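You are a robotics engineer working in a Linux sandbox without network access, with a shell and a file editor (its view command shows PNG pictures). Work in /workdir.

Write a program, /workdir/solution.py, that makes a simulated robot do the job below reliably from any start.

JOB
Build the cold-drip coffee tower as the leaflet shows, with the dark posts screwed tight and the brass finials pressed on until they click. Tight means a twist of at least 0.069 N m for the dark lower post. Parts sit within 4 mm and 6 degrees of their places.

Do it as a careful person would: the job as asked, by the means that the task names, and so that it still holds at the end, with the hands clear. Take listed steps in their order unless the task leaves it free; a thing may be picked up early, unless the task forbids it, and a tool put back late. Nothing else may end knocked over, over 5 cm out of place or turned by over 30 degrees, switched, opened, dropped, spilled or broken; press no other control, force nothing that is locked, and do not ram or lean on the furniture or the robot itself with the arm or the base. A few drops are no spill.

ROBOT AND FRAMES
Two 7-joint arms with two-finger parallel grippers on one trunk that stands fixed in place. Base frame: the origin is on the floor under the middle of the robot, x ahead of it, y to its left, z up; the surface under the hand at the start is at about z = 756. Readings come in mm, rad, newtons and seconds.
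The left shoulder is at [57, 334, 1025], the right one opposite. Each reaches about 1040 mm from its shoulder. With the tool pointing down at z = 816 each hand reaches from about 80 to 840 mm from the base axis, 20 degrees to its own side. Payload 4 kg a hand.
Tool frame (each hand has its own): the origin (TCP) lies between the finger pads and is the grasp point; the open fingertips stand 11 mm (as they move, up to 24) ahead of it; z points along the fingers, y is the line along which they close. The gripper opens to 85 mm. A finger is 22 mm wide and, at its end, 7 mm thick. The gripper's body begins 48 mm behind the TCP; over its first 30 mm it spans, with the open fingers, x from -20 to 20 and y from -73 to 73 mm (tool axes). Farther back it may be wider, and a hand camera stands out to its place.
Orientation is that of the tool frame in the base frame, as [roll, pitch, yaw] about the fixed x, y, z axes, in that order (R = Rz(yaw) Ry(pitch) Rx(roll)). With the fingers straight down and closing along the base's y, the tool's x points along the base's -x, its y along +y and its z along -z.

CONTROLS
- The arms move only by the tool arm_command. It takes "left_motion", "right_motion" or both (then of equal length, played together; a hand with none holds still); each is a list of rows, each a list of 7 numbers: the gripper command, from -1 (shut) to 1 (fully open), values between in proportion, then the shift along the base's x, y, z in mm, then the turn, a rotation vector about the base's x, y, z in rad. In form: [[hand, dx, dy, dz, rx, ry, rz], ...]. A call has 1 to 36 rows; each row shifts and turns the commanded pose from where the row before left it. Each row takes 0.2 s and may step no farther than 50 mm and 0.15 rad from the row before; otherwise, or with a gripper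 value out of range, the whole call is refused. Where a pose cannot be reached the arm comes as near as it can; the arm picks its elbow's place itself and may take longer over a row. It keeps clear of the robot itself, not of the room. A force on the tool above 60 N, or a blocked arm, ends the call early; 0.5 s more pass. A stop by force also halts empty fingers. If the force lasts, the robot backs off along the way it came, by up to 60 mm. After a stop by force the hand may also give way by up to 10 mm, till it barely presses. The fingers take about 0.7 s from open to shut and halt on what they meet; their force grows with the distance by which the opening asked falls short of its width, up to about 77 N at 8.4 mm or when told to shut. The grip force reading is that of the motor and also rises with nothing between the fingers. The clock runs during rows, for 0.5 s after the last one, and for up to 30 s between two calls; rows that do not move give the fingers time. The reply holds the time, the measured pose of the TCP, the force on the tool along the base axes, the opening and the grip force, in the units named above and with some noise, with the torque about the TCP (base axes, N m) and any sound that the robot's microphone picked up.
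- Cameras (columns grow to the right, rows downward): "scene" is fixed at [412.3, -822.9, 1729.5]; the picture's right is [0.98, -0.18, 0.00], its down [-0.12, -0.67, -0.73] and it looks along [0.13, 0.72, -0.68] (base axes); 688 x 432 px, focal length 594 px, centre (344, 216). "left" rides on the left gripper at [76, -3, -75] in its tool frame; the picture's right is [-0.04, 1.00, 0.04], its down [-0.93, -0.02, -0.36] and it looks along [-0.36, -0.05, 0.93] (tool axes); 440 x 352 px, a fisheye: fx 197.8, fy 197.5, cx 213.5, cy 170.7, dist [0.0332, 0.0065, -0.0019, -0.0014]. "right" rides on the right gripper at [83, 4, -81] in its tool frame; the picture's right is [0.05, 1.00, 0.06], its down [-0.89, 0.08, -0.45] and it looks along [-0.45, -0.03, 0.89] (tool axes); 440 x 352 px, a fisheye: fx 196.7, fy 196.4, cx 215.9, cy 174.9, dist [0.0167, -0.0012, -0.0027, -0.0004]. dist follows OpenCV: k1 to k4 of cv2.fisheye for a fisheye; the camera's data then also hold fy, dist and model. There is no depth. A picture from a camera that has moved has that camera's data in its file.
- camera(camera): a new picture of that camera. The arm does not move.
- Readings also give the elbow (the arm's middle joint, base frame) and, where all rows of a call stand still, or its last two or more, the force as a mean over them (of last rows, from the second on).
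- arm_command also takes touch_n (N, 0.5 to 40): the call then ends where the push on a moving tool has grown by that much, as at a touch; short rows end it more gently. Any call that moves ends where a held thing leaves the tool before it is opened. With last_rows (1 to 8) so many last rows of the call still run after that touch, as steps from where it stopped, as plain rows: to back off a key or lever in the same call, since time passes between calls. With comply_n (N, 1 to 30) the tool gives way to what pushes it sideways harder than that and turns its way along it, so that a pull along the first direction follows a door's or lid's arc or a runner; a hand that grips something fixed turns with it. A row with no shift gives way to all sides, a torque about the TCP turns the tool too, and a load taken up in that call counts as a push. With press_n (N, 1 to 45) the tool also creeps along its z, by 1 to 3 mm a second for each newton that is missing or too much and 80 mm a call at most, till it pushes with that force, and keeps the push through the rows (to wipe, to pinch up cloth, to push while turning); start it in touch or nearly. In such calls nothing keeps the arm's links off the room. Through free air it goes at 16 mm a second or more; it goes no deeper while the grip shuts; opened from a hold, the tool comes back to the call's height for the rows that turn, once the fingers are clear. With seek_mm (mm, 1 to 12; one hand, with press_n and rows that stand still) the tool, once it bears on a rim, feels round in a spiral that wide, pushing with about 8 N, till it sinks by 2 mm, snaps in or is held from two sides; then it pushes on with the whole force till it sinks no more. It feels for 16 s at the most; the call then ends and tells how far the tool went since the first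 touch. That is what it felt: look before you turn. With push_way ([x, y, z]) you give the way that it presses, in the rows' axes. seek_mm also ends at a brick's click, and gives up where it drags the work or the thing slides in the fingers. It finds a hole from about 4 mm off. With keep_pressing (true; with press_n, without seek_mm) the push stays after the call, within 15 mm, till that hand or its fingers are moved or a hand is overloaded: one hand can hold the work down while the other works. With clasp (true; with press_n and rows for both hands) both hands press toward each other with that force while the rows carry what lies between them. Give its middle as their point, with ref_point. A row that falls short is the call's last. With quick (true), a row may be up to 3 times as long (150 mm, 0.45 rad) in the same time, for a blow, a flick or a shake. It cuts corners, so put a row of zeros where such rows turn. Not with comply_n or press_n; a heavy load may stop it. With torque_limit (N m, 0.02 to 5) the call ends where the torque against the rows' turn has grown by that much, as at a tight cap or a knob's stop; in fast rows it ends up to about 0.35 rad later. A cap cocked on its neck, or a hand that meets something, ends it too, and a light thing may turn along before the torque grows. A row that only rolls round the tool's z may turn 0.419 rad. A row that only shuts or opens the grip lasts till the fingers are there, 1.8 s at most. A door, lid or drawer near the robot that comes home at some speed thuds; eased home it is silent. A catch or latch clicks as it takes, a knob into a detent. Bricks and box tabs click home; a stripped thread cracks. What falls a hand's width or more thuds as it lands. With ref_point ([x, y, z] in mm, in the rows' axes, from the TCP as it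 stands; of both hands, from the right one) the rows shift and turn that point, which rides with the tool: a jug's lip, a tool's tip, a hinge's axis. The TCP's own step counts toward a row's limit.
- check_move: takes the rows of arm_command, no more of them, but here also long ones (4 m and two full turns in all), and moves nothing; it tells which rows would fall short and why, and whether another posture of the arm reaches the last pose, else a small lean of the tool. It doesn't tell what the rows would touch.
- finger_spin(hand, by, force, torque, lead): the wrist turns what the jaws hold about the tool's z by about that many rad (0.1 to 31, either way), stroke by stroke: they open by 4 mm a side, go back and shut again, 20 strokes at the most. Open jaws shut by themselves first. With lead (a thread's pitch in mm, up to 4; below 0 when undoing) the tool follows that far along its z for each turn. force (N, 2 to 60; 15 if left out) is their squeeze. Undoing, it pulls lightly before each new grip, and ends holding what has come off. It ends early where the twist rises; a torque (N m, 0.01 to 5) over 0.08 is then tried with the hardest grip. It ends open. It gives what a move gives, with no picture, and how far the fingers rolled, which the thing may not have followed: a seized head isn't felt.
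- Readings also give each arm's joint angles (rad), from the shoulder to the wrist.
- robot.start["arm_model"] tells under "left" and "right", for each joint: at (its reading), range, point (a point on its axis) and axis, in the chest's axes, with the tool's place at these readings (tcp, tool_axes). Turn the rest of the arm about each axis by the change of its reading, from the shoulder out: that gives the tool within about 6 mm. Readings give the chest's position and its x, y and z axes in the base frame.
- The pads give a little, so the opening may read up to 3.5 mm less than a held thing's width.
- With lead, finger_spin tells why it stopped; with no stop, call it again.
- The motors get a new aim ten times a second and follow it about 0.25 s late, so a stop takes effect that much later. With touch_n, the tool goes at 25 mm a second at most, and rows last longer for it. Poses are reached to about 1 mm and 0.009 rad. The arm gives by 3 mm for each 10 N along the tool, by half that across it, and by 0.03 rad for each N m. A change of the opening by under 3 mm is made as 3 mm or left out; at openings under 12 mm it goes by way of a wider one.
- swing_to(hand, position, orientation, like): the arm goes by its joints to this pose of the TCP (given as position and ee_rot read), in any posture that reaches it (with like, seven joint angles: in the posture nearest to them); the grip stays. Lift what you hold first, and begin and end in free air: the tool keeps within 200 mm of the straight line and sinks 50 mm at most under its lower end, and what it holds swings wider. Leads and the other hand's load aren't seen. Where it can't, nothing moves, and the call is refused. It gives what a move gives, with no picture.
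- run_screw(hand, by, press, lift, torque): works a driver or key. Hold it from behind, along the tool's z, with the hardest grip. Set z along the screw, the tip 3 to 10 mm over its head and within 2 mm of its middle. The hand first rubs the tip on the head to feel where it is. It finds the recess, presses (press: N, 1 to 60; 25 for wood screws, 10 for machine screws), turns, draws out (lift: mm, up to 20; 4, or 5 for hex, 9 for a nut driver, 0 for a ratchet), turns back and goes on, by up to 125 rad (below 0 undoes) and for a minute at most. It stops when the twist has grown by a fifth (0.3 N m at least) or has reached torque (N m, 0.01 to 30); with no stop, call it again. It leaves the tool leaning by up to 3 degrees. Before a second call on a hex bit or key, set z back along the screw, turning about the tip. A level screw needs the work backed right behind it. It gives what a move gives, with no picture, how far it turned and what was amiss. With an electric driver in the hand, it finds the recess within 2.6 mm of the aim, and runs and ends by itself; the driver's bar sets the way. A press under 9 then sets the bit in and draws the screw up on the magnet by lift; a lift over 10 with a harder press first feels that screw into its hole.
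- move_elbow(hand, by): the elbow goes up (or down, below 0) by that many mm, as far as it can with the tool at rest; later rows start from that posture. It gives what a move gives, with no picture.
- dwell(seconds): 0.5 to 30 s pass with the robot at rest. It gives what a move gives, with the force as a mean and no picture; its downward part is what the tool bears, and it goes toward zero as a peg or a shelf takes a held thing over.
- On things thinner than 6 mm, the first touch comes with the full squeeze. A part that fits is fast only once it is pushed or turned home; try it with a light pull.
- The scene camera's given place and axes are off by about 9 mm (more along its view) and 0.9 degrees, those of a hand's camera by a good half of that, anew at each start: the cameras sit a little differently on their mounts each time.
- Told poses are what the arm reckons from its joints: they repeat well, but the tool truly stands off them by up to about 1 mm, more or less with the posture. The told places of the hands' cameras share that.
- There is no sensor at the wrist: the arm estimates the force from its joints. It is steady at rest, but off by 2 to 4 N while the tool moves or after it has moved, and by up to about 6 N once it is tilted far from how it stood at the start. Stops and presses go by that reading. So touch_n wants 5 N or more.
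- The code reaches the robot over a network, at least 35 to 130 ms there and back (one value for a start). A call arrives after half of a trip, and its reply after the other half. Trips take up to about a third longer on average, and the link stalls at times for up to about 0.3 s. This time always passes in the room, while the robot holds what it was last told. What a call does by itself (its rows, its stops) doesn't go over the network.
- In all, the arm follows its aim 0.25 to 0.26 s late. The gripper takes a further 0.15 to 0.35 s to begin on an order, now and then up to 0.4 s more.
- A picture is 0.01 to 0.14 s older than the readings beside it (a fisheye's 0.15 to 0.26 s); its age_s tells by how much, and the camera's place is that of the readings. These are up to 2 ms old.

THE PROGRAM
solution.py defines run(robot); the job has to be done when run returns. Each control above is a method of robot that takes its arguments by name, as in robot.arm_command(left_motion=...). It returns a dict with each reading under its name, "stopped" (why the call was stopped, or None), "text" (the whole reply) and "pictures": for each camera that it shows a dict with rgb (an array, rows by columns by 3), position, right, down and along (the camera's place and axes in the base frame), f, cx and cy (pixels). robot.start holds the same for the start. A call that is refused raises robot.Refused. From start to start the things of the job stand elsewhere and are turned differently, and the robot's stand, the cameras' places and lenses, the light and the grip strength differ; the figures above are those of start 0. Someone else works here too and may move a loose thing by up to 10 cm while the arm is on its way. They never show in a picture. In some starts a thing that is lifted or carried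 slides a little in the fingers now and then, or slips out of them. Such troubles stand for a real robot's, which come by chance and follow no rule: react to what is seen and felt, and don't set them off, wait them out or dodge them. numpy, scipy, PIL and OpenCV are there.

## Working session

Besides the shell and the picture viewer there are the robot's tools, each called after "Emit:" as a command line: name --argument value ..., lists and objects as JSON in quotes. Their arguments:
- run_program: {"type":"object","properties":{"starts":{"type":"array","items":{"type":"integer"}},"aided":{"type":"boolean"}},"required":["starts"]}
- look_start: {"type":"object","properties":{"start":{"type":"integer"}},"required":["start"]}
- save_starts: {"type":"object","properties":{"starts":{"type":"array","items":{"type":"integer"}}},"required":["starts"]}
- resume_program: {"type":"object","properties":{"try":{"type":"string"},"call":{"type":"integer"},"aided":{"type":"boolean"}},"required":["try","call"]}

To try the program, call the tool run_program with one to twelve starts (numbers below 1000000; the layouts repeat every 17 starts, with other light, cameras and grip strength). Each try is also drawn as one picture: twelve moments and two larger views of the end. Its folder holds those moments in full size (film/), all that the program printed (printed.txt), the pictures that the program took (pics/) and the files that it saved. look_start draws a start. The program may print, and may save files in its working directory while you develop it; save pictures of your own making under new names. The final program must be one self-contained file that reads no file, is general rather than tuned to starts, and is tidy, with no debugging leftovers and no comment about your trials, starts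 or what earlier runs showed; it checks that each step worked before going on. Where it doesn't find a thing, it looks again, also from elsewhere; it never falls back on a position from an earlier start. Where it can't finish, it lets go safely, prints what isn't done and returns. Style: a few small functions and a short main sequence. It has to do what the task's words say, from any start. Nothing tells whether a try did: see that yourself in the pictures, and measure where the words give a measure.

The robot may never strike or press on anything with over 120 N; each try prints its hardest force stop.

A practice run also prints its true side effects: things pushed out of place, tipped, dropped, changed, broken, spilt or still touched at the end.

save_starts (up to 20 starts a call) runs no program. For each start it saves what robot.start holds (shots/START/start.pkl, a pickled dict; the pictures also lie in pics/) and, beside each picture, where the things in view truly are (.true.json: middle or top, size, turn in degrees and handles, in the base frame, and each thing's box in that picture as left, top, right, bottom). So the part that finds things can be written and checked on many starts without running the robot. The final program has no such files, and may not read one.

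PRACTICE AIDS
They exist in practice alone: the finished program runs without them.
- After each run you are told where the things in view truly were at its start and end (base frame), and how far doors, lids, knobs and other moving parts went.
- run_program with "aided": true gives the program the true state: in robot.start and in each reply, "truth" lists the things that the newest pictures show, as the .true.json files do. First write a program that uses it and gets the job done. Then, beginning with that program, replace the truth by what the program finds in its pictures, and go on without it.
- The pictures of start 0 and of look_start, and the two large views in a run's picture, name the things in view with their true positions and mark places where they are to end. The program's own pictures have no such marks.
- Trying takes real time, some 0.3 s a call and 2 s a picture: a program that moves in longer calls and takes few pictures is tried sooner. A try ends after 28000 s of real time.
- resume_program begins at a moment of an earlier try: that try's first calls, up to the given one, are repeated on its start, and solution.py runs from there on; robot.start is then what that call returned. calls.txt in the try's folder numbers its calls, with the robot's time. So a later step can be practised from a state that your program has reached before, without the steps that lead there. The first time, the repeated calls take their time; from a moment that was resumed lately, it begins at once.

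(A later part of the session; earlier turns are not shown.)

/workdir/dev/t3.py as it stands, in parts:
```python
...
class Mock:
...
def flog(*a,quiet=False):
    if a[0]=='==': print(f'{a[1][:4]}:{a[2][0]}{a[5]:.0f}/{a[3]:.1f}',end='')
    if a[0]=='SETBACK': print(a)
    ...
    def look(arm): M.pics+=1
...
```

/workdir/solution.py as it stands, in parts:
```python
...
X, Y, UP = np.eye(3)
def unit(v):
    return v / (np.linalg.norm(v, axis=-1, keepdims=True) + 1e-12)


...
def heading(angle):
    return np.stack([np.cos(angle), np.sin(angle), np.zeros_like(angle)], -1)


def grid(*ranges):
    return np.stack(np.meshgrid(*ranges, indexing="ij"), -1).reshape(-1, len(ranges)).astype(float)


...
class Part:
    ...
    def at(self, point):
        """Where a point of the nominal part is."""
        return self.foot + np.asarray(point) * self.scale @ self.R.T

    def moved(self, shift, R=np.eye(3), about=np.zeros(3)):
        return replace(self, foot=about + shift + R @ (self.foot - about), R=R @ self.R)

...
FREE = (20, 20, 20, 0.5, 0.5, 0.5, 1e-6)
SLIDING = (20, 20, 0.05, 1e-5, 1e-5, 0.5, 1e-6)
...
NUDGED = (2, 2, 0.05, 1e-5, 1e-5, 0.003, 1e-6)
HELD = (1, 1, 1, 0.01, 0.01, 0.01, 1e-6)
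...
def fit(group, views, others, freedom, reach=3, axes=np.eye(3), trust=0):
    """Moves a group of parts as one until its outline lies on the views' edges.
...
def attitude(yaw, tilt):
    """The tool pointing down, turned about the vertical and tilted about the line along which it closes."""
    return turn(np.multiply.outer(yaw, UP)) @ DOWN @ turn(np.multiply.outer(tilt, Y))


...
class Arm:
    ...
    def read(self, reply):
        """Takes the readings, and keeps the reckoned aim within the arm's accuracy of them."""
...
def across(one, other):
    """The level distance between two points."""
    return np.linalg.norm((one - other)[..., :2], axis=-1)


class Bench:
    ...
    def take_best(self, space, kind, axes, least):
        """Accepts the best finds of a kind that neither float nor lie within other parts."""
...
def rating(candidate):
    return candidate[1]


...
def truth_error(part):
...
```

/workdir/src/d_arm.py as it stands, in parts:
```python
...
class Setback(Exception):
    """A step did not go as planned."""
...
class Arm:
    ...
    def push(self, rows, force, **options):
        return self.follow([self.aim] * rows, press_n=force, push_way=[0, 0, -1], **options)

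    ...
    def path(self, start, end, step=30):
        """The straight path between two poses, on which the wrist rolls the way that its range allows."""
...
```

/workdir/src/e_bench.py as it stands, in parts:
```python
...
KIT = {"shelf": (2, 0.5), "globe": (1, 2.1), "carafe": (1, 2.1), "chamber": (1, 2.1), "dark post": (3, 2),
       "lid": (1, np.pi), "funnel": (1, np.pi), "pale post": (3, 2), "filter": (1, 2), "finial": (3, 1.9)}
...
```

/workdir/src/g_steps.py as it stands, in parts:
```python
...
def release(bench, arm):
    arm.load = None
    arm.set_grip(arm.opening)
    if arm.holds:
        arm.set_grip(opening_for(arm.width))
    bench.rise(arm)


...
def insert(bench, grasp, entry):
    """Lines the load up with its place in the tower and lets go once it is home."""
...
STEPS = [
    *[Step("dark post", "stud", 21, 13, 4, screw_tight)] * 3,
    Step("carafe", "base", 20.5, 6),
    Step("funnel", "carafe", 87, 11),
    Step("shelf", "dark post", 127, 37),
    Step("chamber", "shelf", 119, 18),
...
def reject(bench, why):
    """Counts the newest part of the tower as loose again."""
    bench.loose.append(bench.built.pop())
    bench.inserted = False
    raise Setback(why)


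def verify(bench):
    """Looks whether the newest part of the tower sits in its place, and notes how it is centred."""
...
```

```bash
cd /workdir && cat > /tmp/e4.py <<'E'
import sys; sys.path.insert(0,'/workdir/dev'); from ed import *
S('''    for arm in bench.arms:
        arm.snaps = 0
''','')
S('''            arm.push(10, force)
    release(bench, arm)
''','''            arm.push(10, force)
    gone = arm.position[2] < position[2] - 9
    release(bench, arm)
    if gone:
        reject(bench, finial, "a finial has come off")
''')
S('''reject(bench, "it does not take the thread")''','''reject(bench, post, "it does not take the thread")''')
S('''reject(bench, "it does not sit in its place")''','''reject(bench, part, "it does not sit in its place")''')
B('''def reject(''','''def verify(''','''def reject(bench, part, why):
    """Counts a part of the tower as loose again."""
    bench.inserted = part is not bench.built[-1]
    bench.built.remove(part)
    bench.loose.append(part)
    raise Setback(why)


''')
S('''def open_places(''','''def remaining_steps(bench):
    steps = list(STEPS)
    for part in bench.built:
        if part.kind in KIT:
            steps.remove(next(step for step in steps if step.kind == part.kind))
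    return steps


def open_places(''')
S('''            steps.pop(0)
''','''            steps = remaining_steps(bench)
        if bench.unlatched > 0:
            print("Not done: a finial has popped loose again.")
''')
E
python /tmp/e4.py; sed -i "s/print(f'{a\[1\]\[:4\]}:/print(f'{a[1][:4+4*(a[1][0]==\"A\")]}:/" dev/t3.py; (cd dev; python t3.py 021_start18 021_start23 021_start24 021_start25 021_start26 021_start28 017_start2 017_start3 > /tmp/o1.txt 2>&1 & python t3.py 021_start29 021_start30 021_start31 021_start32 021_start33 021_start34 017_start4 017_start5 017_start10 > /tmp/o2.txt 2>&1; wait); cat /tmp/o1.txt /tmp/o2.txt | sed -E 's/ dark:.* shel:[^ ]*//'
```

```text
021_start18 fini:l0/3.2o12 fini:l0/3.9o12 fini:r45/4.2o13 glob:l15/0.3o15 lid:r45/2.8o14 | 343 calls 4176 rows 171 pics 48 s
021_start23 fini:r45/4.0o13 fini:r30/4.4o10 fini:r45/5.4o13 glob:l15/0.3o16 lid:r30/2.4o12 | 364 calls 4532 rows 177 pics 56 s
021_start24 fini:l0/3.1o11 fini:l0/3.2o12 fini:l45/4.6o13 glob:l15/0.3o15 lid:r30/2.7o12 | 346 calls 4205 rows 174 pics 50 s
021_start25 fini:r45/4.3o13 fini:r0/3.3o11 fini:r45/4.2o13 glob:l30/0.5o16 lid:r15/2.4o11 | 355 calls 4320 rows 180 pics 49 s
021_start26 fini:r45/3.9o13 fini:r45/3.9o13 fini:r45/3.9o13 glob:l15/0.4o16 lid:r30/2.4o12 | 362 calls 4614 rows 174 pics 49 s
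021_start28 ASIDEfin:r0/3.4o12 fini:r0/2.9o12 fini:r0/3.1o12 fini:r0/3.2o13 glob:l30/0.5o16 lid:r0/1.8o14 | 350 calls 4044 rows 177 pics 49 s
017_start2 ASIDEfin:r30/5.4o11 fini:r0/3.7o11 fini:r45/4.2o13 fini:r30/4.5o11 glob:l30/0.5o15 lid:r15/2.5o11 | 372 calls 4678 rows 183 pics 46 s
017_start3 ASIDEfin:l45/4.4o13 fini:r0/2.9o13 fini:l0/3.1o12 fini:l45/4.6o13 glob:l15/0.3o16 lid:r15/2.2o12 | 374 calls 4688 rows 180 pics 57 s
/workdir/src/d_arm.py:54: UserWarning: Gimbal lock detected. Setting third angle to zero since it is not possible to uniquely determine all angles.
  reply = getattr(self.robot, control)(**arguments)
021_start29 fini:r45/3.6o14 fini:l45/3.7o14 fini:l45/3.9o14 glob:l30/0.5o17 lid:l30/2.1o13 | 355 calls 4517 rows 174 pics 53 s
021_start30 fini:r0/2.9o13 fini:r0/3.5o13 fini:l0/4.4o13 glob:l15/0.3o16 lid:r15/2.4o12 | 360 calls 4429 rows 177 pics 62 s
021_start31 fini:r0/2.4o13 fini:r0/3.4o13 fini:r15/3.8o12 glob:l15/0.3o16 lid:r15/1.8o12 | 354 calls 4386 rows 174 pics 55 s
021_start32 fini:l0/3.0o12 fini:l0/3.1o11 fini:r45/4.0o13 glob:l15/0.3o15 lid:l0/2.0o13 | 344 calls 4100 rows 174 pics 56 s
021_start33 fini:r90/6.3o31 fini:r0/3.0o13 fini:r0/3.2o13 glob:l30/0.5o16 lid:r0/2.0o14 | 348 calls 4129 rows 177 pics 54 s
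021_start34 fini:r45/3.6o14 fini:r45/3.6o14 fini:r45/3.6o14 glob:l15/0.3o16 lid:l30/2.1o13 | 363 calls 4584 rows 174 pics 53 s
017_start4 fini:r45/3.7o14 fini:r45/3.7o14 fini:l45/3.9o14 glob:l15/0.3o16 lid:r30/2.3o12 | 354 calls 4418 rows 174 pics 46 s
017_start5 fini:r0/2.5o13 fini:l0/2.9o13 fini:r15/3.9o12 glob:l15/0.3o16 lid:r15/1.9o12 | 362 calls 4571 rows 174 pics 57 s
017_start10 ASIDEfin:r0/3.9o13 fini:r0/2.9o13 fini:r0/3.1o12 fini:r0/3.8o13 glob:l30/0.4o16 lid:r15/2.3o12 | 365 calls 4465 rows 183 pics 53 s
```

```bash
cd /workdir && cp -r src old/src_021b && cat dev/build.sh && dev/build.sh final && wc -l solution.py && (python -m pyflakes solution.py; python -m pycodestyle --max-line-length=130 solution.py; true) 2>&1 | head; awk 'length>120 {print FILENAME": "FNR": "length": "$0}' solution.py | cut -c1-190; python - <<'E'
import re
s=open('/workdir/solution.py').read()
print([s[:m.start()].count('\n') for m in re.finditer(r'\n{4,}',s)], [s[:m.start()].count('\n') for m in re.finditer(r'[^\n]\n\n(def |class |# ----)',s)])
E
```

```text
#!/bin/bash
# build.sh        -> solution.py with logging wrapper; build.sh final -> clean
cd /workdir
if [ "$1" = final ]; then cat src/*.py | grep -v '#DBG' > solution.py; else cat src/*.py dev/wrap.py $1 > solution.py; fi
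python -m py_compile solution.py && wc -l solution.py
1549 solution.py
1549 solution.py
python3.13: No module named pyflakes
python3.13: No module named pycodestyle
solution.py: 133: 122:         return self.at(np.vstack([z * UP + r * heading(np.linspace(0, 2 * np.pi, 5 + int(r / 3))[1:]) for z, r in rings]))
solution.py: 525: 127:         agreement = sum(np.float32(count) * np.roll(self.cells[np.clip(k, 0, len(self.cells) - 1), material], (-i, -j), (0, 1))
solution.py: 617: 127:         self.rest = min(rests, key=lambda rest: unit(rest + 100 * UP - scene["position"]) @ scene["along"]), attitude(np.pi, 0)
solution.py: 748: 126:         return np.minimum(angles - [-1.3, -0.4, -1, 0.35, -2, 0.25, -2.6], [1.25, 1.6, 1, 2.4, 2, 1.95, 2.6] - angles).min(-1)
solution.py: 834: 124:         return sum(part.kind == "finial" for part in self.built) - len(re.findall("snap|click", heard)) + heard.count("pop")
solution.py: 881: 122:         for detour, shares in itertools.product(detours, ([0.5], [0.2], [0.8], [0.25, 0.75], [0, 1], [0, 0.6], [0.4, 1])):
solution.py: 986: 121:         for place in sorted(self.home.at(grid([-60, 150], [-300, -140, 150, 330], [0])), key=lambda p: across(p, point)):
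solution.py: 1000: 127:             self.take_best(space, kind, heading(2.4 * np.arange(len(z))) * np.sqrt(1 - z * z)[:, None] + np.outer(z, UP), 0.36)
solution.py: 1028: 130:         for axes, freedom, penalty in (([UP], SLIDING, 0), (round_about, SLIDING, 0.02), (leaning, FREE, 0.04 + 1.5 / part.bulk)):
solution.py: 1100: 126:         cost = 0.55 * max(14 - overlap, 0) + (25 - overlap) / 200 + (14 - inset) / 7 * (not from_top) + 0.8 * abs(tilt - 0.05)
solution.py: 1214: 123:     supports = [fit([arm.image.moved(arm.position - drop * UP, arm.R)], [view], bench.parts, HELD, 1)[1] for drop in drops]
solution.py: 1247: 121:         tower, support = fit(bench.built, [view], bench.loose + [arm.load.moved(arm.position, arm.R)], NUDGED, trust=0.5)
solution.py: 1248: 122:         goal = grasp.goal.moved(tower[0].foot - bench.built[0].foot, tower[0].R @ bench.built[0].R.T, bench.built[0].foot)
solution.py: 1277: 121:     """Turns the hand slowly, bearing down so that the base stays; tells whether the twist rose to the torque at once."""
solution.py: 1377: 126:     return [Part(part.kind, spots[k], np.eye(3), part.scale) for k in np.argsort(-merit)[:12:3] if room[k] > part.radius + 25]
[376] [221, 252, 391, 393, 1168, 1265]
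```

```bash
cd /workdir && cat > /tmp/e5.py <<'E'
import sys; sys.path.insert(0,'/workdir/dev'); from ed import *
S('''        return self.at(np.vstack([z * UP + r * heading(np.linspace(0, 2 * np.pi, 5 + int(r / 3))[1:]) for z, r in rings]))
''','''        points = [z * UP + r * heading(np.linspace(0, 2 * np.pi, 5 + int(r / 3))[1:]) for z, r in rings]
        return self.at(np.vstack(points))
''')
S('''        agreement = sum(np.float32(count) * np.roll(self.cells[np.clip(k, 0, len(self.cells) - 1), material], (-i, -j), (0, 1))
''','''        cells[:, 2] = cells[:, 2].clip(0, len(self.cells) - 1)
        agreement = sum(np.float32(count) * np.roll(self.cells[k, material], (-i, -j), (0, 1))
''')
S('''        self.rest = min(rests, key=lambda rest: unit(rest + 100 * UP - scene["position"]) @ scene["along"]), attitude(np.pi, 0)
''','''        out_of_view = np.argmin(unit(rests + 100 * UP - scene["position"]) @ scene["along"])
        self.rest = rests[out_of_view], attitude(np.pi, 0)
''')
S('''DOWN = np.diag''','''COMFORT = np.array([(-1.3, -0.4, -1, 0.35, -2, 0.25, -2.6), (1.25, 1.6, 1, 2.4, 2, 1.95, 2.6)])  # the joints' ranges
DOWN = np.diag''')
S('''angles - [-1.3, -0.4, -1, 0.35, -2, 0.25, -2.6], [1.25, 1.6, 1, 2.4, 2, 1.95, 2.6] - angles''','''angles - COMFORT[0], COMFORT[1] - angles''')
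S('''        return sum(part.kind == "finial" for part in self.built) - len(re.findall("snap|click", heard)) + heard.count("pop")
''','''        latched = len(re.findall("snap|click", heard)) - heard.count("pop")
        return sum(part.kind == "finial" for part in self.built) - latched
''')
S('''        for detour, shares in itertools.product(detours, ([0.5], [0.2], [0.8], [0.25, 0.75], [0, 1], [0, 0.6], [0.4, 1])):
''','''        bends = [0.5], [0.2], [0.8], [0.25, 0.75], [0, 1], [0, 0.6], [0.4, 1]
        for detour, shares in itertools.product(detours, bends):
''')
S('''        for place in sorted(self.home.at(grid([-60, 150], [-300, -140, 150, 330], [0])), key=lambda p: across(p, point)):
''','''        places = self.home.at(grid([-60, 150], [-300, -140, 150, 330], [0]))
        for place in places[np.argsort(across(places, point))]:
''')
S('''            self.take_best(space, kind, heading(2.4 * np.arange(len(z))) * np.sqrt(1 - z * z)[:, None] + np.outer(z, UP), 0.36)
''','''            axes = heading(2.4 * np.arange(len(z))) * np.sqrt(1 - z * z)[:, None] + np.outer(z, UP)
            self.take_best(space, kind, axes, 0.36)
''')
S('''        finds = [(part, 0)]
        for axes, freedom, penalty in (([UP], SLIDING, 0), (round_about, SLIDING, 0.02), (leaning, FREE, 0.04 + 1.5 / part.bulk)):
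''','''        ways = ([UP], SLIDING, 0), (round_about, SLIDING, 0.02), (leaning, FREE, 0.04 + 1.5 / part.bulk)
        finds = [(part, 0)]
        for axes, freedom, penalty in ways:
''')
S('''        cost = 0.55 * max(14 - overlap, 0) + (25 - overlap) / 200 + (14 - inset) / 7 * (not from_top) + 0.8 * abs(tilt - 0.05)
''','''        shallow = 0.55 * max(14 - overlap, 0) + (25 - overlap) / 200 + (14 - inset) / 7 * (not from_top)
        cost = shallow + 0.8 * abs(tilt - 0.05)
''')
S('''    supports = [fit([arm.image.moved(arm.position - drop * UP, arm.R)], [view], bench.parts, HELD, 1)[1] for drop in drops]
''','''    guesses = [arm.image.moved(arm.position - drop * UP, arm.R) for drop in drops]
    supports = [rating(fit([guess], [view], bench.parts, HELD, 1)) for guess in guesses]
''')
S('''        view = bench.look(arm)
        tower, support = fit(bench.built, [view], bench.loose + [arm.load.moved(arm.position, arm.R)], NUDGED, trust=0.5)
        goal = grasp.goal.moved(tower[0].foot - bench.built[0].foot, tower[0].R @ bench.built[0].R.T, bench.built[0].foot)
''','''        view, load = bench.look(arm), arm.load.moved(arm.position, arm.R)
        (seen, *_), support = fit(bench.built, [view], bench.loose + [load], NUDGED, trust=0.5)
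        goal = grasp.goal.moved(seen.foot - base.foot, seen.R @ base.R.T, base.foot)
''')
S('''truth_error(tower[0])''','''truth_error(seen)''')
S('''    arm, R = grasp.arm, grasp.put[1]
''','''    arm, R, base = grasp.arm, grasp.put[1], bench.built[0]
''')
S('''"""Turns the hand slowly, bearing down so that the base stays; tells whether the twist rose to the torque at once."""''','''"""Turns the hand slowly, bearing down so that the base stays; tells whether the torque was met at once."""''')
S('''    return [Part(part.kind, spots[k], np.eye(3), part.scale) for k in np.argsort(-merit)[:12:3] if room[k] > part.radius + 25]
''','''    best = [k for k in np.argsort(-merit)[:12:3] if room[k] > part.radius + 25]
    return [Part(part.kind, spot, np.eye(3), part.scale) for spot in spots[best]]
''')
S('''    return error, pairs



def''','''    return error, pairs


def''')
import glob
for f in sorted(glob.glob('/workdir/src/*.py'))[1:]:
    s=open(f).read(); open(f,'w').write('\n\n'+s.strip('\n')+'\n')
E
python /tmp/e5.py; dev/build.sh final; awk 'length>120' solution.py; cat > dev/unused.py <<'E'
import ast,collections,re
s=open('/workdir/solution.py').read(); t=ast.parse(s)
for f in ast.walk(t):
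    if isinstance(f,ast.FunctionDef):
        st={n.id for n in ast.walk(f) if isinstance(n,ast.Name) and isinstance(n.ctx,ast.Store)}|{a.arg for a in f.args.args}
        ld={n.id for n in ast.walk(f) if isinstance(n,ast.Name) and isinstance(n.ctx,ast.Load)}
        if st-ld-{'_','self'}: print(f.name,st-ld-{'_','self'})
        if len(re.findall(r'\b'+f.name+r'\b',s))<2: print('unused',f.name)
        if f.end_lineno-f.lineno>24: print('long',f.name,f.end_lineno-f.lineno)
for n in t.body:
    if isinstance(n,ast.Assign):
        for x in ast.walk(n.targets[0]):
            if isinstance(x,ast.Name) and len(re.findall(r'\b'+x.id+r'\b',s))<2: print('unused',x.id)
print([s[:m.start()].count('\n') for m in re.finditer(r'\n{4,}',s)], [s[:m.start()].count('\n') for m in re.finditer(r'[^\n]\n\n(# ----)',s)])
E
python dev/unused.py; cd dev; python t3.py 017_start3 | cut -c1-700; cd ..; dev/build.sh
```

```text
1562 solution.py
long edges 30
unused run
[250] []
017_start3 ASIDEfin:l45/4.4o13 dark:r0/0.1o25 dark:l0/0.1o25 dark:l0/0.2o25 cara:l15/0.4o16 funn:r0/1.4o14 shel:l0/0.5o16 cham:l0/0.2o25 filt:r0/3.0o13 pale:l0/0.2o25 pale:r15/0.2o25 pale:l15/0.2o25 shel:l0/0.4o16 fini:r0/2.9o13 fini:l0/3.1o12 fini:l45/4.6o13 glob:l15/0.3o16 lid:r15/2.2o12 | 374 calls 4688 rows 180 pics 59 s
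1648 solution.py
```

Emit:
run_program --starts '[35,36,37,38,39,40,41,44,45,48,51,52]' --aided true

```text
start 35: the program ran to its end; ended at 1696 s after 579 calls; force stops 0; side effects: none; picture: runs/022_start35/film.png
truly, at the start (base frame, mm): tower base middle [555.0, 215.0, 785.0], turned -77.0 degrees; pale upper post middle [567.0, 56.0, 831.0], turned -77.0 degrees; pale upper post middle [583.0, 19.0, 831.0], turned -126.0 degrees; pale upper post middle [601.0, -66.0, 831.0], turned -130.0 degrees; round shelf middle [601.0, 406.0, 784.0], turned -77.0 degrees; round shelf middle [453.0, 490.0, 784.0], turned 118.0 degrees; small glass carafe middle [436.0, 339.0, 806.0], turned -77.0 degrees; china funnel middle [712.0, 18.0, 780.0], turned 136.0 degrees; glass brew chamber middle [657.0, 49.0, 808.0], turned 151.0 degrees; lift-out filter middle [807.0, -14.0, 803.0], turned -8.0 degrees; glass water globe middle [601.0, 556.0, 812.0], turned -77.0 degrees; globe lid middle [739.0, -100.0, 782.0], turned 120.0 degrees; dark lower post middle [495.0, 40.0, 839.0], turned -77.0 degrees; brass finial middle [502.0, -138.0, 780.0], turned -21.0 degrees; dark lower post middle [483.0, -4.0, 839.0], turned -107.0 degrees; brass finial middle [640.0, -63.0, 780.0], turned -124.0 degrees
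truly, at the end (base frame, mm): tower base middle [556.0, 214.0, 785.0], turned -78.0 degrees; pale upper post middle [515.0, 259.0, 964.0], turned -15.0 degrees; pale upper post middle [537.0, 156.0, 964.0], turned -62.0 degrees; pale upper post middle [615.0, 227.0, 964.0], turned -97.0 degrees; round shelf middle [556.0, 215.0, 897.0], turned 162.0 degrees; round shelf middle [555.0, 214.0, 1013.0], turned -78.0 degrees; small glass carafe middle [556.0, 214.0, 827.0], turned -66.0 degrees; glass brew chamber middle [556.0, 215.0, 924.0], turned -168.0 degrees; lift-out filter middle [556.0, 215.0, 934.0], turned 24.0 degrees; glass water globe middle [556.0, 214.0, 1044.0], turned -175.0 degrees; globe lid middle [556.0, 214.0, 1095.0], turned -138.0 degrees; dark lower post middle [515.0, 259.0, 859.0], turned 31.0 degrees; brass finial middle [515.0, 259.0, 1029.0], turned 11.0 degrees; dark lower post middle [537.0, 156.0, 859.0], turned -30.0 degrees; brass finial middle [615.0, 227.0, 1029.0], turned -152.0 degrees; dark lower post middle [615.0, 227.0, 859.0], turned 20.0 degrees

start 36: the program ran to its end; ended at 1820 s after 601 calls; force stops 0; side effects: none; picture: runs/022_start36/film.png
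truly, at the start (base frame, mm): tower base middle [624.0, -32.0, 778.0], turned -100.0 degrees; pale upper post middle [575.0, -183.0, 824.0], turned -100.0 degrees; pale upper post middle [574.0, -249.0, 824.0], turned -102.0 degrees; pale upper post middle [564.0, -301.0, 824.0], turned -96.0 degrees; round shelf middle [740.0, 126.0, 778.0], turned -100.0 degrees; round shelf middle [601.0, 266.0, 778.0], turned -1.0 degrees; small glass carafe middle [563.0, 129.0, 800.0], turned -100.0 degrees; china funnel middle [614.0, -293.0, 774.0], turned -122.0 degrees; glass brew chamber middle [689.0, -241.0, 801.0], turned -47.0 degrees; lift-out filter middle [467.0, -352.0, 807.0], turned -85.0 degrees; glass water globe middle [799.0, 265.0, 806.0], turned -100.0 degrees; globe lid middle [664.0, -378.0, 776.0], turned -148.0 degrees; dark lower post middle [502.0, -170.0, 832.0], turned -100.0 degrees; brass finial middle [764.0, -331.0, 762.0], turned 46.0 degrees; dark lower post middle [507.0, -225.0, 832.0], turned -77.0 degrees; brass finial middle [418.0, -321.0, 762.0], turned -165.0 degrees
truly, at the end (base frame, mm): tower base middle [624.0, -30.0, 778.0], turned -101.0 degrees; pale upper post middle [604.0, 27.0, 957.0], turned -111.0 degrees; pale upper post middle [585.0, -77.0, 957.0], turned -152.0 degrees; pale upper post middle [684.0, -41.0, 957.0], turned -120.0 degrees; round shelf middle [625.0, -30.0, 1006.0], turned -101.0 degrees; round shelf middle [625.0, -30.0, 890.0], turned 139.0 degrees; small glass carafe middle [625.0, -30.0, 820.0], turned -81.0 degrees; glass brew chamber middle [625.0, -31.0, 918.0], turned -67.0 degrees; lift-out filter middle [626.0, -31.0, 927.0], turned -145.0 degrees; glass water globe middle [625.0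, -30.0, 1038.0], turned -161.0 degrees; globe lid middle [625.0, -30.0, 1088.0], turned 172.0 degrees; dark lower post middle [585.0, -77.0, 852.0], turned 22.0 degrees; brass finial middle [604.0, 27.0, 1022.0], turned 34.0 degrees; dark lower post middle [604.0, 27.0, 852.0], turned 96.0 degrees; brass finial middle [684.0, -41.0, 1022.0], turned 4.0 degrees; dark lower post middle [684.0, -42.0, 852.0], turned -107.0 degrees

start 37: the program ran to its end; ended at 1824 s after 632 calls; force stops 0; side effects: none; picture: runs/022_start37/film.png
truly, at the start (base frame, mm): tower base middle [495.0, 94.0, 774.0], turned -89.0 degrees; pale upper post middle [470.0, -88.0, 821.0], turned -81.0 degrees; pale upper post middle [450.0, -125.0, 821.0], turned -139.0 degrees; pale upper post middle [494.0, -175.0, 821.0], turned 0.0 degrees; round shelf middle [584.0, 277.0, 773.0], turned -89.0 degrees; round shelf middle [438.0, 372.0, 773.0], turned -59.0 degrees; small glass carafe middle [402.0, 246.0, 796.0], turned -89.0 degrees; china funnel middle [517.0, -249.0, 769.0], turned 24.0 degrees; glass brew chamber middle [640.0, 71.0, 797.0], turned -170.0 degrees; lift-out filter middle [419.0, -238.0, 803.0], turned -58.0 degrees; glass water globe middle [617.0, 429.0, 802.0], turned -89.0 degrees; globe lid middle [647.0, -177.0, 771.0], turned -110.0 degrees; dark lower post middle [397.0, -70.0, 829.0], turned -89.0 degrees; brass finial middle [363.0, -206.0, 769.0], turned -83.0 degrees; dark lower post middle [401.0, -105.0, 829.0], turned 11.0 degrees; brass finial middle [477.0, -276.0, 769.0], turned -4.0 degrees
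truly, at the end (base frame, mm): tower base middle [496.0, 94.0, 774.0], turned -90.0 degrees; pale upper post middle [465.0, 149.0, 959.0], turned -102.0 degrees; pale upper post middle [464.0, 39.0, 959.0], turned -51.0 degrees; round shelf middle [495.0, 94.0, 890.0], turned -90.0 degrees; round shelf middle [495.0, 93.0, 1009.0], turned 149.0 degrees; glass brew chamber middle [495.0, 94.0, 918.0], turned 99.0 degrees; glass water globe middle [495.0, 93.0, 1042.0], turned -61.0 degrees; globe lid middle [496.0, 93.0, 1095.0], turned -9.0 degrees; dark lower post middle [464.0, 39.0, 850.0], turned 100.0 degrees; brass finial middle [465.0, 149.0, 1026.0], turned -124.0 degrees; dark lower post middle [464.0, 149.0, 850.0], turned 130.0 degrees; brass finial middle [559.0, 93.0, 1026.0], turned -54.0 degrees; brass finial middle [464.0, 39.0, 1026.0], turned -125.0 degrees

start 38: the program ran to its end; ended at 1858 s after 615 calls; force stops 0; side effects: none; picture: runs/022_start38/film.png
truly, at the start (base frame, mm): tower base middle [619.0, 118.0, 779.0], turned -83.0 degrees; pale upper post middle [605.0, -56.0, 827.0], turned -14.0 degrees; pale upper post middle [630.0, -95.0, 827.0], turned 45.0 degrees; pale upper post middle [615.0, -183.0, 827.0], turned 157.0 degrees; round shelf middle [687.0, 314.0, 778.0], turned -83.0 degrees; round shelf middle [508.0, 413.0, 778.0], turned -153.0 degrees; small glass carafe middle [507.0, 261.0, 801.0], turned -83.0 degrees; china funnel middle [855.0, -144.0, 762.0], turned 5.0 degrees; glass brew chamber middle [792.0, 41.0, 803.0], turned -73.0 degrees; lift-out filter middle [514.0, -165.0, 809.0], turned 7.0 degrees; glass water globe middle [703.0, 472.0, 808.0], turned -83.0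 degrees; globe lid middle [737.0, -52.0, 776.0], turned 15.0 degrees; dark lower post middle [524.0, -64.0, 836.0], turned 153.0 degrees; brass finial middle [661.0, -167.0, 773.0], turned -139.0 degrees; dark lower post middle [548.0, -135.0, 836.0], turned -177.0 degrees; brass finial middle [749.0, -135.0, 773.0], turned -81.0 degrees
truly, at the end (base frame, mm): tower base middle [619.0, 117.0, 779.0], turned -83.0 degrees; pale upper post middle [594.0, 58.0, 968.0], turned -96.0 degrees; round shelf middle [619.0, 117.0, 897.0], turned -83.0 degrees; round shelf middle [619.0, 117.0, 1019.0], turned 37.0 degrees; small glass carafe middle [619.0, 117.0, 823.0], turned 103.0 degrees; glass brew chamber middle [620.0, 117.0, 926.0], turned -165.0 degrees; glass water globe middle [620.0, 117.0, 1053.0], turned -96.0 degrees; globe lid middle [620.0, 118.0, 1107.0], turned -18.0 degrees; dark lower post middle [594.0, 58.0, 857.0], turned 116.0 degrees; brass finial middle [683.0, 125.0, 1037.0], turned 158.0 degrees; brass finial middle [594.0, 58.0, 1037.0], turned -63.0 degrees; brass finial middle [580.0, 169.0, 1037.0], turned -166.0 degrees

start 39: the program ran to its end; ended at 1790 s after 616 calls; force stops 0; side effects: none; picture: runs/022_start39/film.png
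truly, at the start (base frame, mm): tower base middle [487.0, 72.0, 778.0], turned -93.0 degrees; pale upper post middle [440.0, -114.0, 827.0], turned 40.0 degrees; pale upper post middle [444.0, -168.0, 827.0], turned 170.0 degrees; pale upper post middle [456.0, -200.0, 827.0], turned 121.0 degrees; round shelf middle [591.0, 255.0, 777.0], turned -93.0 degrees; round shelf middle [421.0, 375.0, 777.0], turned -146.0 degrees; small glass carafe middle [401.0, 235.0, 801.0], turned -93.0 degrees; china funnel middle [672.0, -215.0, 767.0], turned -116.0 degrees; glass brew chamber middle [575.0, -85.0, 803.0], turned 78.0 degrees; lift-out filter middle [442.0, -294.0, 809.0], turned 88.0 degrees; glass water globe middle [636.0, 409.0, 808.0], turned -93.0 degrees; globe lid middle [578.0, -308.0, 775.0], turned 91.0 degrees; dark lower post middle [366.0, -113.0, 836.0], turned 171.0 degrees; brass finial middle [314.0, -159.0, 761.0], turned 109.0 degrees; dark lower post middle [350.0, -155.0, 836.0], turned 114.0 degrees; brass finial middle [608.0, -133.0, 773.0], turned -152.0 degrees
truly, at the end (base frame, mm): tower base middle [487.0, 72.0, 778.0], turned -93.0 degrees; pale upper post middle [457.0, 130.0, 970.0], turned 126.0 degrees; pale upper post middle [451.0, 17.0, 970.0], turned -84.0 degrees; pale upper post middle [552.0, 68.0, 970.0], turned 179.0 degrees; round shelf middle [487.0, 71.0, 898.0], turned 27.0 degrees; round shelf middle [487.0, 72.0, 1022.0], turned 27.0 degrees; small glass carafe middle [488.0, 71.0, 823.0], turned 104.0 degrees; glass brew chamber middle [487.0, 72.0, 928.0], turned 24.0 degrees; lift-out filter middle [487.0, 71.0, 938.0], turned 145.0 degrees; glass water globe middle [487.0, 72.0, 1057.0], turned -77.0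 degrees; globe lid middle [488.0, 73.0, 1111.0], turned -132.0 degrees; dark lower post middle [451.0, 17.0, 858.0], turned -42.0 degrees; brass finial middle [457.0, 130.0, 1040.0], turned 165.0 degrees; dark lower post middle [552.0, 68.0, 858.0], turned 141.0 degrees; brass finial middle [451.0, 17.0, 1040.0], turned -155.0 degrees; dark lower post middle [457.0, 130.0, 858.0], turned -178.0 degrees

start 40: the program ran to its end; ended at 1866 s after 664 calls; force stops 0; side effects: none; picture: runs/022_start40/film.png
truly, at the start (base frame, mm): tower base middle [561.0, 142.0, 773.0], turned -88.0 degrees; pale upper post middle [554.0, -36.0, 821.0], turned 125.0 degrees; pale upper post middle [544.0, -93.0, 821.0], turned 30.0 degrees; pale upper post middle [524.0, -144.0, 821.0], turned -103.0 degrees; round shelf middle [647.0, 328.0, 772.0], turned -88.0 degrees; round shelf middle [492.0, 425.0, 772.0], turned -24.0 degrees; small glass carafe middle [465.0, 293.0, 795.0], turned -88.0 degrees; china funnel middle [741.0, -134.0, 768.0], turned 166.0 degrees; glass brew chamber middle [688.0, 38.0, 797.0], turned -25.0 degrees; lift-out filter middle [661.0, -76.0, 803.0], turned 153.0 degrees; glass water globe middle [677.0, 482.0, 802.0], turned -88.0 degrees; globe lid middle [680.0, -197.0, 770.0], turned -167.0 degrees; dark lower post middle [444.0, -38.0, 829.0], turned -83.0 degrees; brass finial middle [596.0, -146.0, 768.0], turned -44.0 degrees; dark lower post middle [458.0, -74.0, 829.0], turned -86.0 degrees; brass finial middle [495.0, -221.0, 768.0], turned -105.0 degrees
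truly, at the end (base frame, mm): tower base middle [562.0, 143.0, 773.0], turned -88.0 degrees; pale upper post middle [532.0, 86.0, 960.0], turned -176.0 degrees; pale upper post middle [528.0, 197.0, 960.0], turned 92.0 degrees; pale upper post middle [626.0, 145.0, 960.0], turned -52.0 degrees; round shelf middle [562.0, 142.0, 890.0], turned 152.0 degrees; round shelf middle [562.0, 143.0, 1011.0], turned 32.0 degrees; small glass carafe middle [563.0, 143.0, 817.0], turned -5.0 degrees; glass brew chamber middle [563.0, 142.0, 919.0], turned 7.0 degrees; lift-out filter middle [563.0, 142.0, 929.0], turned 146.0 degrees; glass water globe middle [563.0, 142.0, 1044.0], turned -77.0 degrees; globe lid middle [563.0, 142.0, 1096.0], turned 165.0 degrees; dark lower post middle [528.0, 196.0, 850.0], turned -43.0 degrees; brass finial middle [626.0, 145.0, 1028.0], turned -82.0 degrees; dark lower post middle [532.0, 86.0, 850.0], turned 24.0 degrees; brass finial middle [532.0, 86.0, 1028.0], turned -83.0 degrees; brass finial middle [528.0, 197.0, 1028.0], turned 55.0 degrees

start 41: the program ran to its end; ended at 1721 s after 601 calls; force stops 0; side effects: none; picture: runs/022_start41/film.png
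truly, at the start (base frame, mm): tower base middle [557.0, 137.0, 775.0], turned -81.0 degrees; pale upper post middle [560.0, -24.0, 822.0], turned -81.0 degrees; pale upper post middle [570.0, -67.0, 822.0], turned 153.0 degrees; pale upper post middle [570.0, -146.0, 822.0], turned 144.0 degrees; round shelf middle [616.0, 327.0, 774.0], turned -81.0 degrees; round shelf middle [449.0, 422.0, 774.0], turned 77.0 degrees; small glass carafe middle [445.0, 271.0, 797.0], turned -81.0 degrees; china funnel middle [601.0, -201.0, 771.0], turned -29.0 degrees; glass brew chamber middle [698.0, 90.0, 798.0], turned 159.0 degrees; lift-out filter middle [796.0, -87.0, 793.0], turned -38.0 degrees; glass water globe middle [626.0, 479.0, 803.0], turned -81.0 degrees; globe lid middle [734.0, -153.0, 772.0], turned 166.0 degrees; dark lower post middle [486.0, -36.0, 830.0], turned -81.0 degrees; brass finial middle [469.0, -100.0, 770.0], turned -174.0 degrees; dark lower post middle [502.0, -104.0, 830.0], turned -113.0 degrees; brass finial middle [529.0, -90.0, 770.0], turned -76.0 degrees
truly, at the end (base frame, mm): tower base middle [557.0, 135.0, 775.0], turned -83.0 degrees; pale upper post middle [533.0, 78.0, 957.0], turned -14.0 degrees; pale upper post middle [520.0, 184.0, 957.0], turned -170.0 degrees; pale upper post middle [618.0, 143.0, 957.0], turned 161.0 degrees; round shelf middle [557.0, 135.0, 889.0], turned 37.0 degrees; round shelf middle [557.0, 135.0, 1006.0], turned -83.0 degrees; small glass carafe middle [556.0, 135.0, 817.0], turned 175.0 degrees; glass brew chamber middle [558.0, 135.0, 916.0], turned 76.0 degrees; glass water globe middle [557.0, 135.0, 1038.0], turned -54.0 degrees; globe lid middle [557.0, 134.0, 1089.0], turned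 -96.0 degrees; dark lower post middle [520.0, 184.0, 850.0], turned 179.0 degrees; brass finial middle [533.0, 78.0, 1022.0], turned -97.0 degrees; dark lower post middle [533.0, 78.0, 850.0], turned -14.0 degrees; brass finial middle [520.0, 184.0, 1022.0], turned -89.0 degrees; dark lower post middle [618.0, 143.0, 850.0], turned -152.0 degrees; brass finial middle [618.0, 143.0, 1022.0], turned 161.0 degrees

start 44: the program ran to its end; ended at 1285 s after 355 calls; force stops 0; side effects: tower low was turned back after it was tightened; picture: runs/022_start44/film.png
truly, at the start (base frame, mm): tower base middle [547.0, -76.0, 792.0], turned -91.0 degrees; pale upper post middle [521.0, -238.0, 839.0], turned -91.0 degrees; pale upper post middle [507.0, -299.0, 839.0], turned -31.0 degrees; pale upper post middle [534.0, -340.0, 839.0], turned 29.0 degrees; round shelf middle [640.0, 103.0, 791.0], turned -91.0 degrees; round shelf middle [497.0, 201.0, 791.0], turned -114.0 degrees; small glass carafe middle [459.0, 77.0, 814.0], turned -91.0 degrees; china funnel middle [668.0, -400.0, 787.0], turned -143.0 degrees; glass brew chamber middle [703.0, -178.0, 815.0], turned 177.0 degrees; lift-out filter middle [714.0, -305.0, 821.0], turned -131.0 degrees; glass water globe middle [677.0, 252.0, 820.0], turned -91.0 degrees; globe lid middle [627.0, -325.0, 789.0], turned 56.0 degrees; dark lower post middle [445.0, -236.0, 847.0], turned -91.0 degrees; brass finial middle [560.0, -397.0, 786.0], turned -170.0 degrees; dark lower post middle [421.0, -287.0, 847.0], turned 101.0 degrees; brass finial middle [427.0, -468.0, 775.0], turned -94.0 degrees
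truly, at the end (base frame, mm): tower base middle [518.0, -56.0, 792.0], turned -109.0 degrees; pale upper post middle [521.0, -238.0, 839.0], turned -91.0 degrees; pale upper post middle [507.0, -299.0, 839.0], turned -31.0 degrees; pale upper post middle [534.0, -340.0, 839.0], turned 29.0 degrees; round shelf middle [640.0, 103.0, 791.0], turned -91.0 degrees; round shelf middle [496.0, 201.0, 791.0], turned -110.0 degrees; small glass carafe middle [518.0, -57.0, 834.0], turned -94.0 degrees; china funnel middle [518.0, -58.0, 874.0], turned 140.0 degrees; glass brew chamber middle [703.0, -178.0, 815.0], turned 177.0 degrees; lift-out filter middle [714.0, -305.0, 821.0], turned -131.0 degrees; glass water globe middle [677.0, 252.0, 820.0], turned -91.0 degrees; globe lid middle [627.0, -325.0, 789.0], turned 56.0 degrees; dark lower post middle [471.0, -97.0, 868.0], turned 20.0 degrees; brass finial middle [560.0, -397.0, 786.0], turned -170.0 degrees; dark lower post middle [578.0, -76.0, 868.0], turned -6.0 degrees; brass finial middle [432.0, -177.0, 786.0], turned 96.0 degrees
Not done: shelf, chamber, filter, pale post, pale post, pale post, shelf, finial, finial, finial, globe, lid. Stopped at the first of these: the tower does not look as it should.

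start 45: the program ran to its end; ended at 1646 s after 625 calls; force stops 0; side effects: none; picture: runs/022_start45/film.png
truly, at the start (base frame, mm): tower base middle [528.0, -163.0, 788.0], turned -102.0 degrees; pale upper post middle [471.0, -316.0, 835.0], turned -102.0 degrees; pale upper post middle [461.0, -348.0, 835.0], turned 178.0 degrees; pale upper post middle [468.0, -418.0, 835.0], turned 124.0 degrees; round shelf middle [655.0, -6.0, 787.0], turned -102.0 degrees; round shelf middle [550.0, 141.0, 787.0], turned -120.0 degrees; small glass carafe middle [472.0, 5.0, 810.0], turned -102.0 degrees; china funnel middle [583.0, -457.0, 783.0], turned -100.0 degrees; glass brew chamber middle [657.0, -268.0, 811.0], turned 98.0 degrees; lift-out filter middle [665.0, -463.0, 806.0], turned 19.0 degrees; glass water globe middle [721.0, 134.0, 816.0], turned -102.0 degrees; globe lid middle [570.0, -536.0, 785.0], turned 51.0 degrees; dark lower post middle [396.0, -300.0, 843.0], turned -102.0 degrees; brass finial middle [534.0, -354.0, 783.0], turned 149.0 degrees; dark lower post middle [395.0, -358.0, 843.0], turned -40.0 degrees; brass finial middle [305.0, -513.0, 771.0], turned 110.0 degrees
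truly, at the end (base frame, mm): tower base middle [528.0, -163.0, 788.0], turned -102.0 degrees; pale upper post middle [589.0, -177.0, 972.0], turned -177.0 degrees; pale upper post middle [509.0, -104.0, 972.0], turned 126.0 degrees; pale upper post middle [486.0, -210.0, 972.0], turned -138.0 degrees; round shelf middle [528.0, -164.0, 903.0], turned 137.0 degrees; round shelf middle [529.0, -164.0, 1022.0], turned -102.0 degrees; small glass carafe middle [528.0, -164.0, 831.0], turned -76.0 degrees; glass brew chamber middle [528.0, -163.0, 931.0], turned 25.0 degrees; lift-out filter middle [528.0, -164.0, 941.0], turned 66.0 degrees; glass water globe middle [529.0, -164.0, 1055.0], turned 165.0 degrees; globe lid middle [529.0, -165.0, 1106.0], turned 140.0 degrees; dark lower post middle [486.0, -210.0, 864.0], turned -175.0 degrees; brass finial middle [486.0, -210.0, 1039.0], turned 137.0 degrees; dark lower post middle [509.0, -104.0, 864.0], turned 107.0 degrees; brass finial middle [589.0, -177.0, 1039.0], turned 113.0 degrees; dark lower post middle [589.0, -177.0, 864.0], turned 59.0 degrees

start 48: the program ran to its end; ended at 1883 s after 578 calls; force stops 0; side effects: none; picture: runs/022_start48/film.png
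truly, at the start (base frame, mm): tower base middle [520.0, 45.0, 778.0], turned -89.0 degrees; pale upper post middle [487.0, -131.0, 828.0], turned -116.0 degrees; pale upper post middle [483.0, -204.0, 828.0], turned -1.0 degrees; pale upper post middle [507.0, -270.0, 828.0], turned -136.0 degrees; round shelf middle [611.0, 237.0, 777.0], turned -89.0 degrees; round shelf middle [458.0, 367.0, 777.0], turned -67.0 degrees; small glass carafe middle [422.0, 203.0, 801.0], turned -89.0 degrees; china funnel middle [731.0, -227.0, 766.0], turned 166.0 degrees; glass brew chamber middle [684.0, 20.0, 803.0], turned -166.0 degrees; lift-out filter middle [392.0, -256.0, 809.0], turned 32.0 degrees; glass water globe middle [644.0, 396.0, 808.0], turned -89.0 degrees; globe lid middle [644.0, -297.0, 775.0], turned 75.0 degrees; dark lower post middle [409.0, -122.0, 836.0], turned -26.0 degrees; brass finial middle [452.0, -319.0, 773.0], turned -148.0 degrees; dark lower post middle [395.0, -198.0, 836.0], turned 128.0 degrees; brass finial middle [507.0, -312.0, 773.0], turned 112.0 degrees
truly, at the end (base frame, mm): tower base middle [521.0, 45.0, 778.0], turned -89.0 degrees; pale upper post middle [488.0, 102.0, 971.0], turned -74.0 degrees; pale upper post middle [587.0, 46.0, 971.0], turned 41.0 degrees; pale upper post middle [489.0, -12.0, 971.0], turned -176.0 degrees; round shelf middle [522.0, 45.0, 899.0], turned 151.0 degrees; round shelf middle [521.0, 45.0, 1024.0], turned 31.0 degrees; small glass carafe middle [521.0, 45.0, 823.0], turned 110.0 degrees; glass brew chamber middle [521.0, 45.0, 929.0], turned 163.0 degrees; glass water globe middle [522.0, 45.0, 1058.0], turned 179.0 degrees; globe lid middle [523.0, 45.0, 1113.0], turned 35.0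 degrees; dark lower post middle [489.0, -12.0, 858.0], turned -24.0 degrees; brass finial middle [587.0, 46.0, 1042.0], turned -18.0 degrees; dark lower post middle [587.0, 46.0, 858.0], turned -20.0 degrees; brass finial middle [488.0, 102.0, 1042.0], turned 111.0 degrees; dark lower post middle [487.0, 102.0, 858.0], turned 163.0 degrees; brass finial middle [489.0, -12.0, 1042.0], turned 2.0 degrees

start 51: the program ran to its end; ended at 1960 s after 627 calls; force stops 0; side effects: none; picture: runs/022_start51/film.png
truly, at the start (base frame, mm): tower base middle [593.0, 134.0, 786.0], turned -78.0 degrees; pale upper post middle [604.0, -50.0, 835.0], turned -129.0 degrees; pale upper post middle [626.0, -118.0, 835.0], turned 119.0 degrees; pale upper post middle [631.0, -172.0, 835.0], turned -73.0 degrees; round shelf middle [644.0, 338.0, 785.0], turned -78.0 degrees; round shelf middle [459.0, 419.0, 785.0], turned 155.0 degrees; small glass carafe middle [466.0, 268.0, 809.0], turned -78.0 degrees; china funnel middle [761.0, -84.0, 781.0], turned -117.0 degrees; glass brew chamber middle [709.0, 203.0, 810.0], turned -100.0 degrees; lift-out filter middle [770.0, -18.0, 817.0], turned 135.0 degrees; glass water globe middle [646.0, 500.0, 815.0], turned -78.0 degrees; globe lid middle [670.0, -66.0, 783.0], turned -101.0 degrees; dark lower post middle [543.0, -53.0, 843.0], turned 112.0 degrees; brass finial middle [830.0, -139.0, 780.0], turned 96.0 degrees; dark lower post middle [535.0, -127.0, 843.0], turned 48.0 degrees; brass finial middle [685.0, -143.0, 780.0], turned -178.0 degrees
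truly, at the end (base frame, mm): tower base middle [593.0, 133.0, 786.0], turned -77.0 degrees; pale upper post middle [548.0, 181.0, 978.0], turned -106.0 degrees; pale upper post middle [656.0, 148.0, 978.0], turned -149.0 degrees; pale upper post middle [574.0, 70.0, 978.0], turned -88.0 degrees; round shelf middle [593.0, 132.0, 906.0], turned -77.0 degrees; round shelf middle [593.0, 133.0, 1030.0], turned -77.0 degrees; small glass carafe middle [592.0, 133.0, 830.0], turned 4.0 degrees; glass brew chamber middle [593.0, 133.0, 935.0], turned -97.0 degrees; glass water globe middle [593.0, 133.0, 1065.0], turned -65.0 degrees; globe lid middle [594.0, 133.0, 1119.0], turned -108.0 degrees; dark lower post middle [574.0, 70.0, 865.0], turned -70.0 degrees; brass finial middle [548.0, 181.0, 1048.0], turned 110.0 degrees; dark lower post middle [548.0, 181.0, 865.0], turned -96.0 degrees; brass finial middle [574.0, 70.0, 1048.0], turned 174.0 degrees; dark lower post middle [657.0, 148.0, 865.0], turned 5.0 degrees; brass finial middle [656.0, 148.0, 1048.0], turned -62.0 degrees

start 52: the program ran to its end; ended at 1643 s after 579 calls; force stops 0; side effects: none; picture: runs/022_start52/film.png
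truly, at the start (base frame, mm): tower base middle [555.0, 215.0, 785.0], turned -77.0 degrees; pale upper post middle [567.0, 56.0, 831.0], turned -77.0 degrees; pale upper post middle [583.0, 19.0, 831.0], turned -126.0 degrees; pale upper post middle [601.0, -66.0, 831.0], turned -130.0 degrees; round shelf middle [601.0, 406.0, 784.0], turned -77.0 degrees; round shelf middle [453.0, 490.0, 784.0], turned 118.0 degrees; small glass carafe middle [436.0, 339.0, 806.0], turned -77.0 degrees; china funnel middle [712.0, 18.0, 780.0], turned 136.0 degrees; glass brew chamber middle [657.0, 49.0, 808.0], turned 151.0 degrees; lift-out filter middle [807.0, -14.0, 803.0], turned -8.0 degrees; glass water globe middle [601.0, 556.0, 812.0], turned -77.0 degrees; globe lid middle [739.0, -100.0, 782.0], turned 120.0 degrees; dark lower post middle [495.0, 40.0, 839.0], turned -77.0 degrees; brass finial middle [502.0, -138.0, 780.0], turned -21.0 degrees; dark lower post middle [483.0, -4.0, 839.0], turned -107.0 degrees; brass finial middle [640.0, -63.0, 780.0], turned -124.0 degrees
truly, at the end (base frame, mm): tower base middle [555.0, 215.0, 785.0], turned -77.0 degrees; pale upper post middle [514.0, 260.0, 964.0], turned -135.0 degrees; pale upper post middle [615.0, 228.0, 964.0], turned -97.0 degrees; round shelf middle [556.0, 215.0, 897.0], turned 163.0 degrees; round shelf middle [555.0, 215.0, 1012.0], turned -77.0 degrees; small glass carafe middle [556.0, 215.0, 827.0], turned -4.0 degrees; glass brew chamber middle [556.0, 214.0, 924.0], turned -166.0 degrees; lift-out filter middle [557.0, 215.0, 934.0], turned 25.0 degrees; glass water globe middle [555.0, 215.0, 1044.0], turned -175.0 degrees; globe lid middle [555.0, 216.0, 1095.0], turned -137.0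 degrees; dark lower post middle [514.0, 260.0, 859.0], turned 31.0 degrees; brass finial middle [514.0, 260.0, 1029.0], turned 42.0 degrees; dark lower post middle [537.0, 157.0, 859.0], turned -29.0 degrees; brass finial middle [615.0, 228.0, 1029.0], turned -151.0 degrees; dark lower post middle [615.0, 228.0, 859.0], turned 21.0 degrees; brass finial middle [537.0, 157.0, 1029.0], turned 71.0 degrees
```

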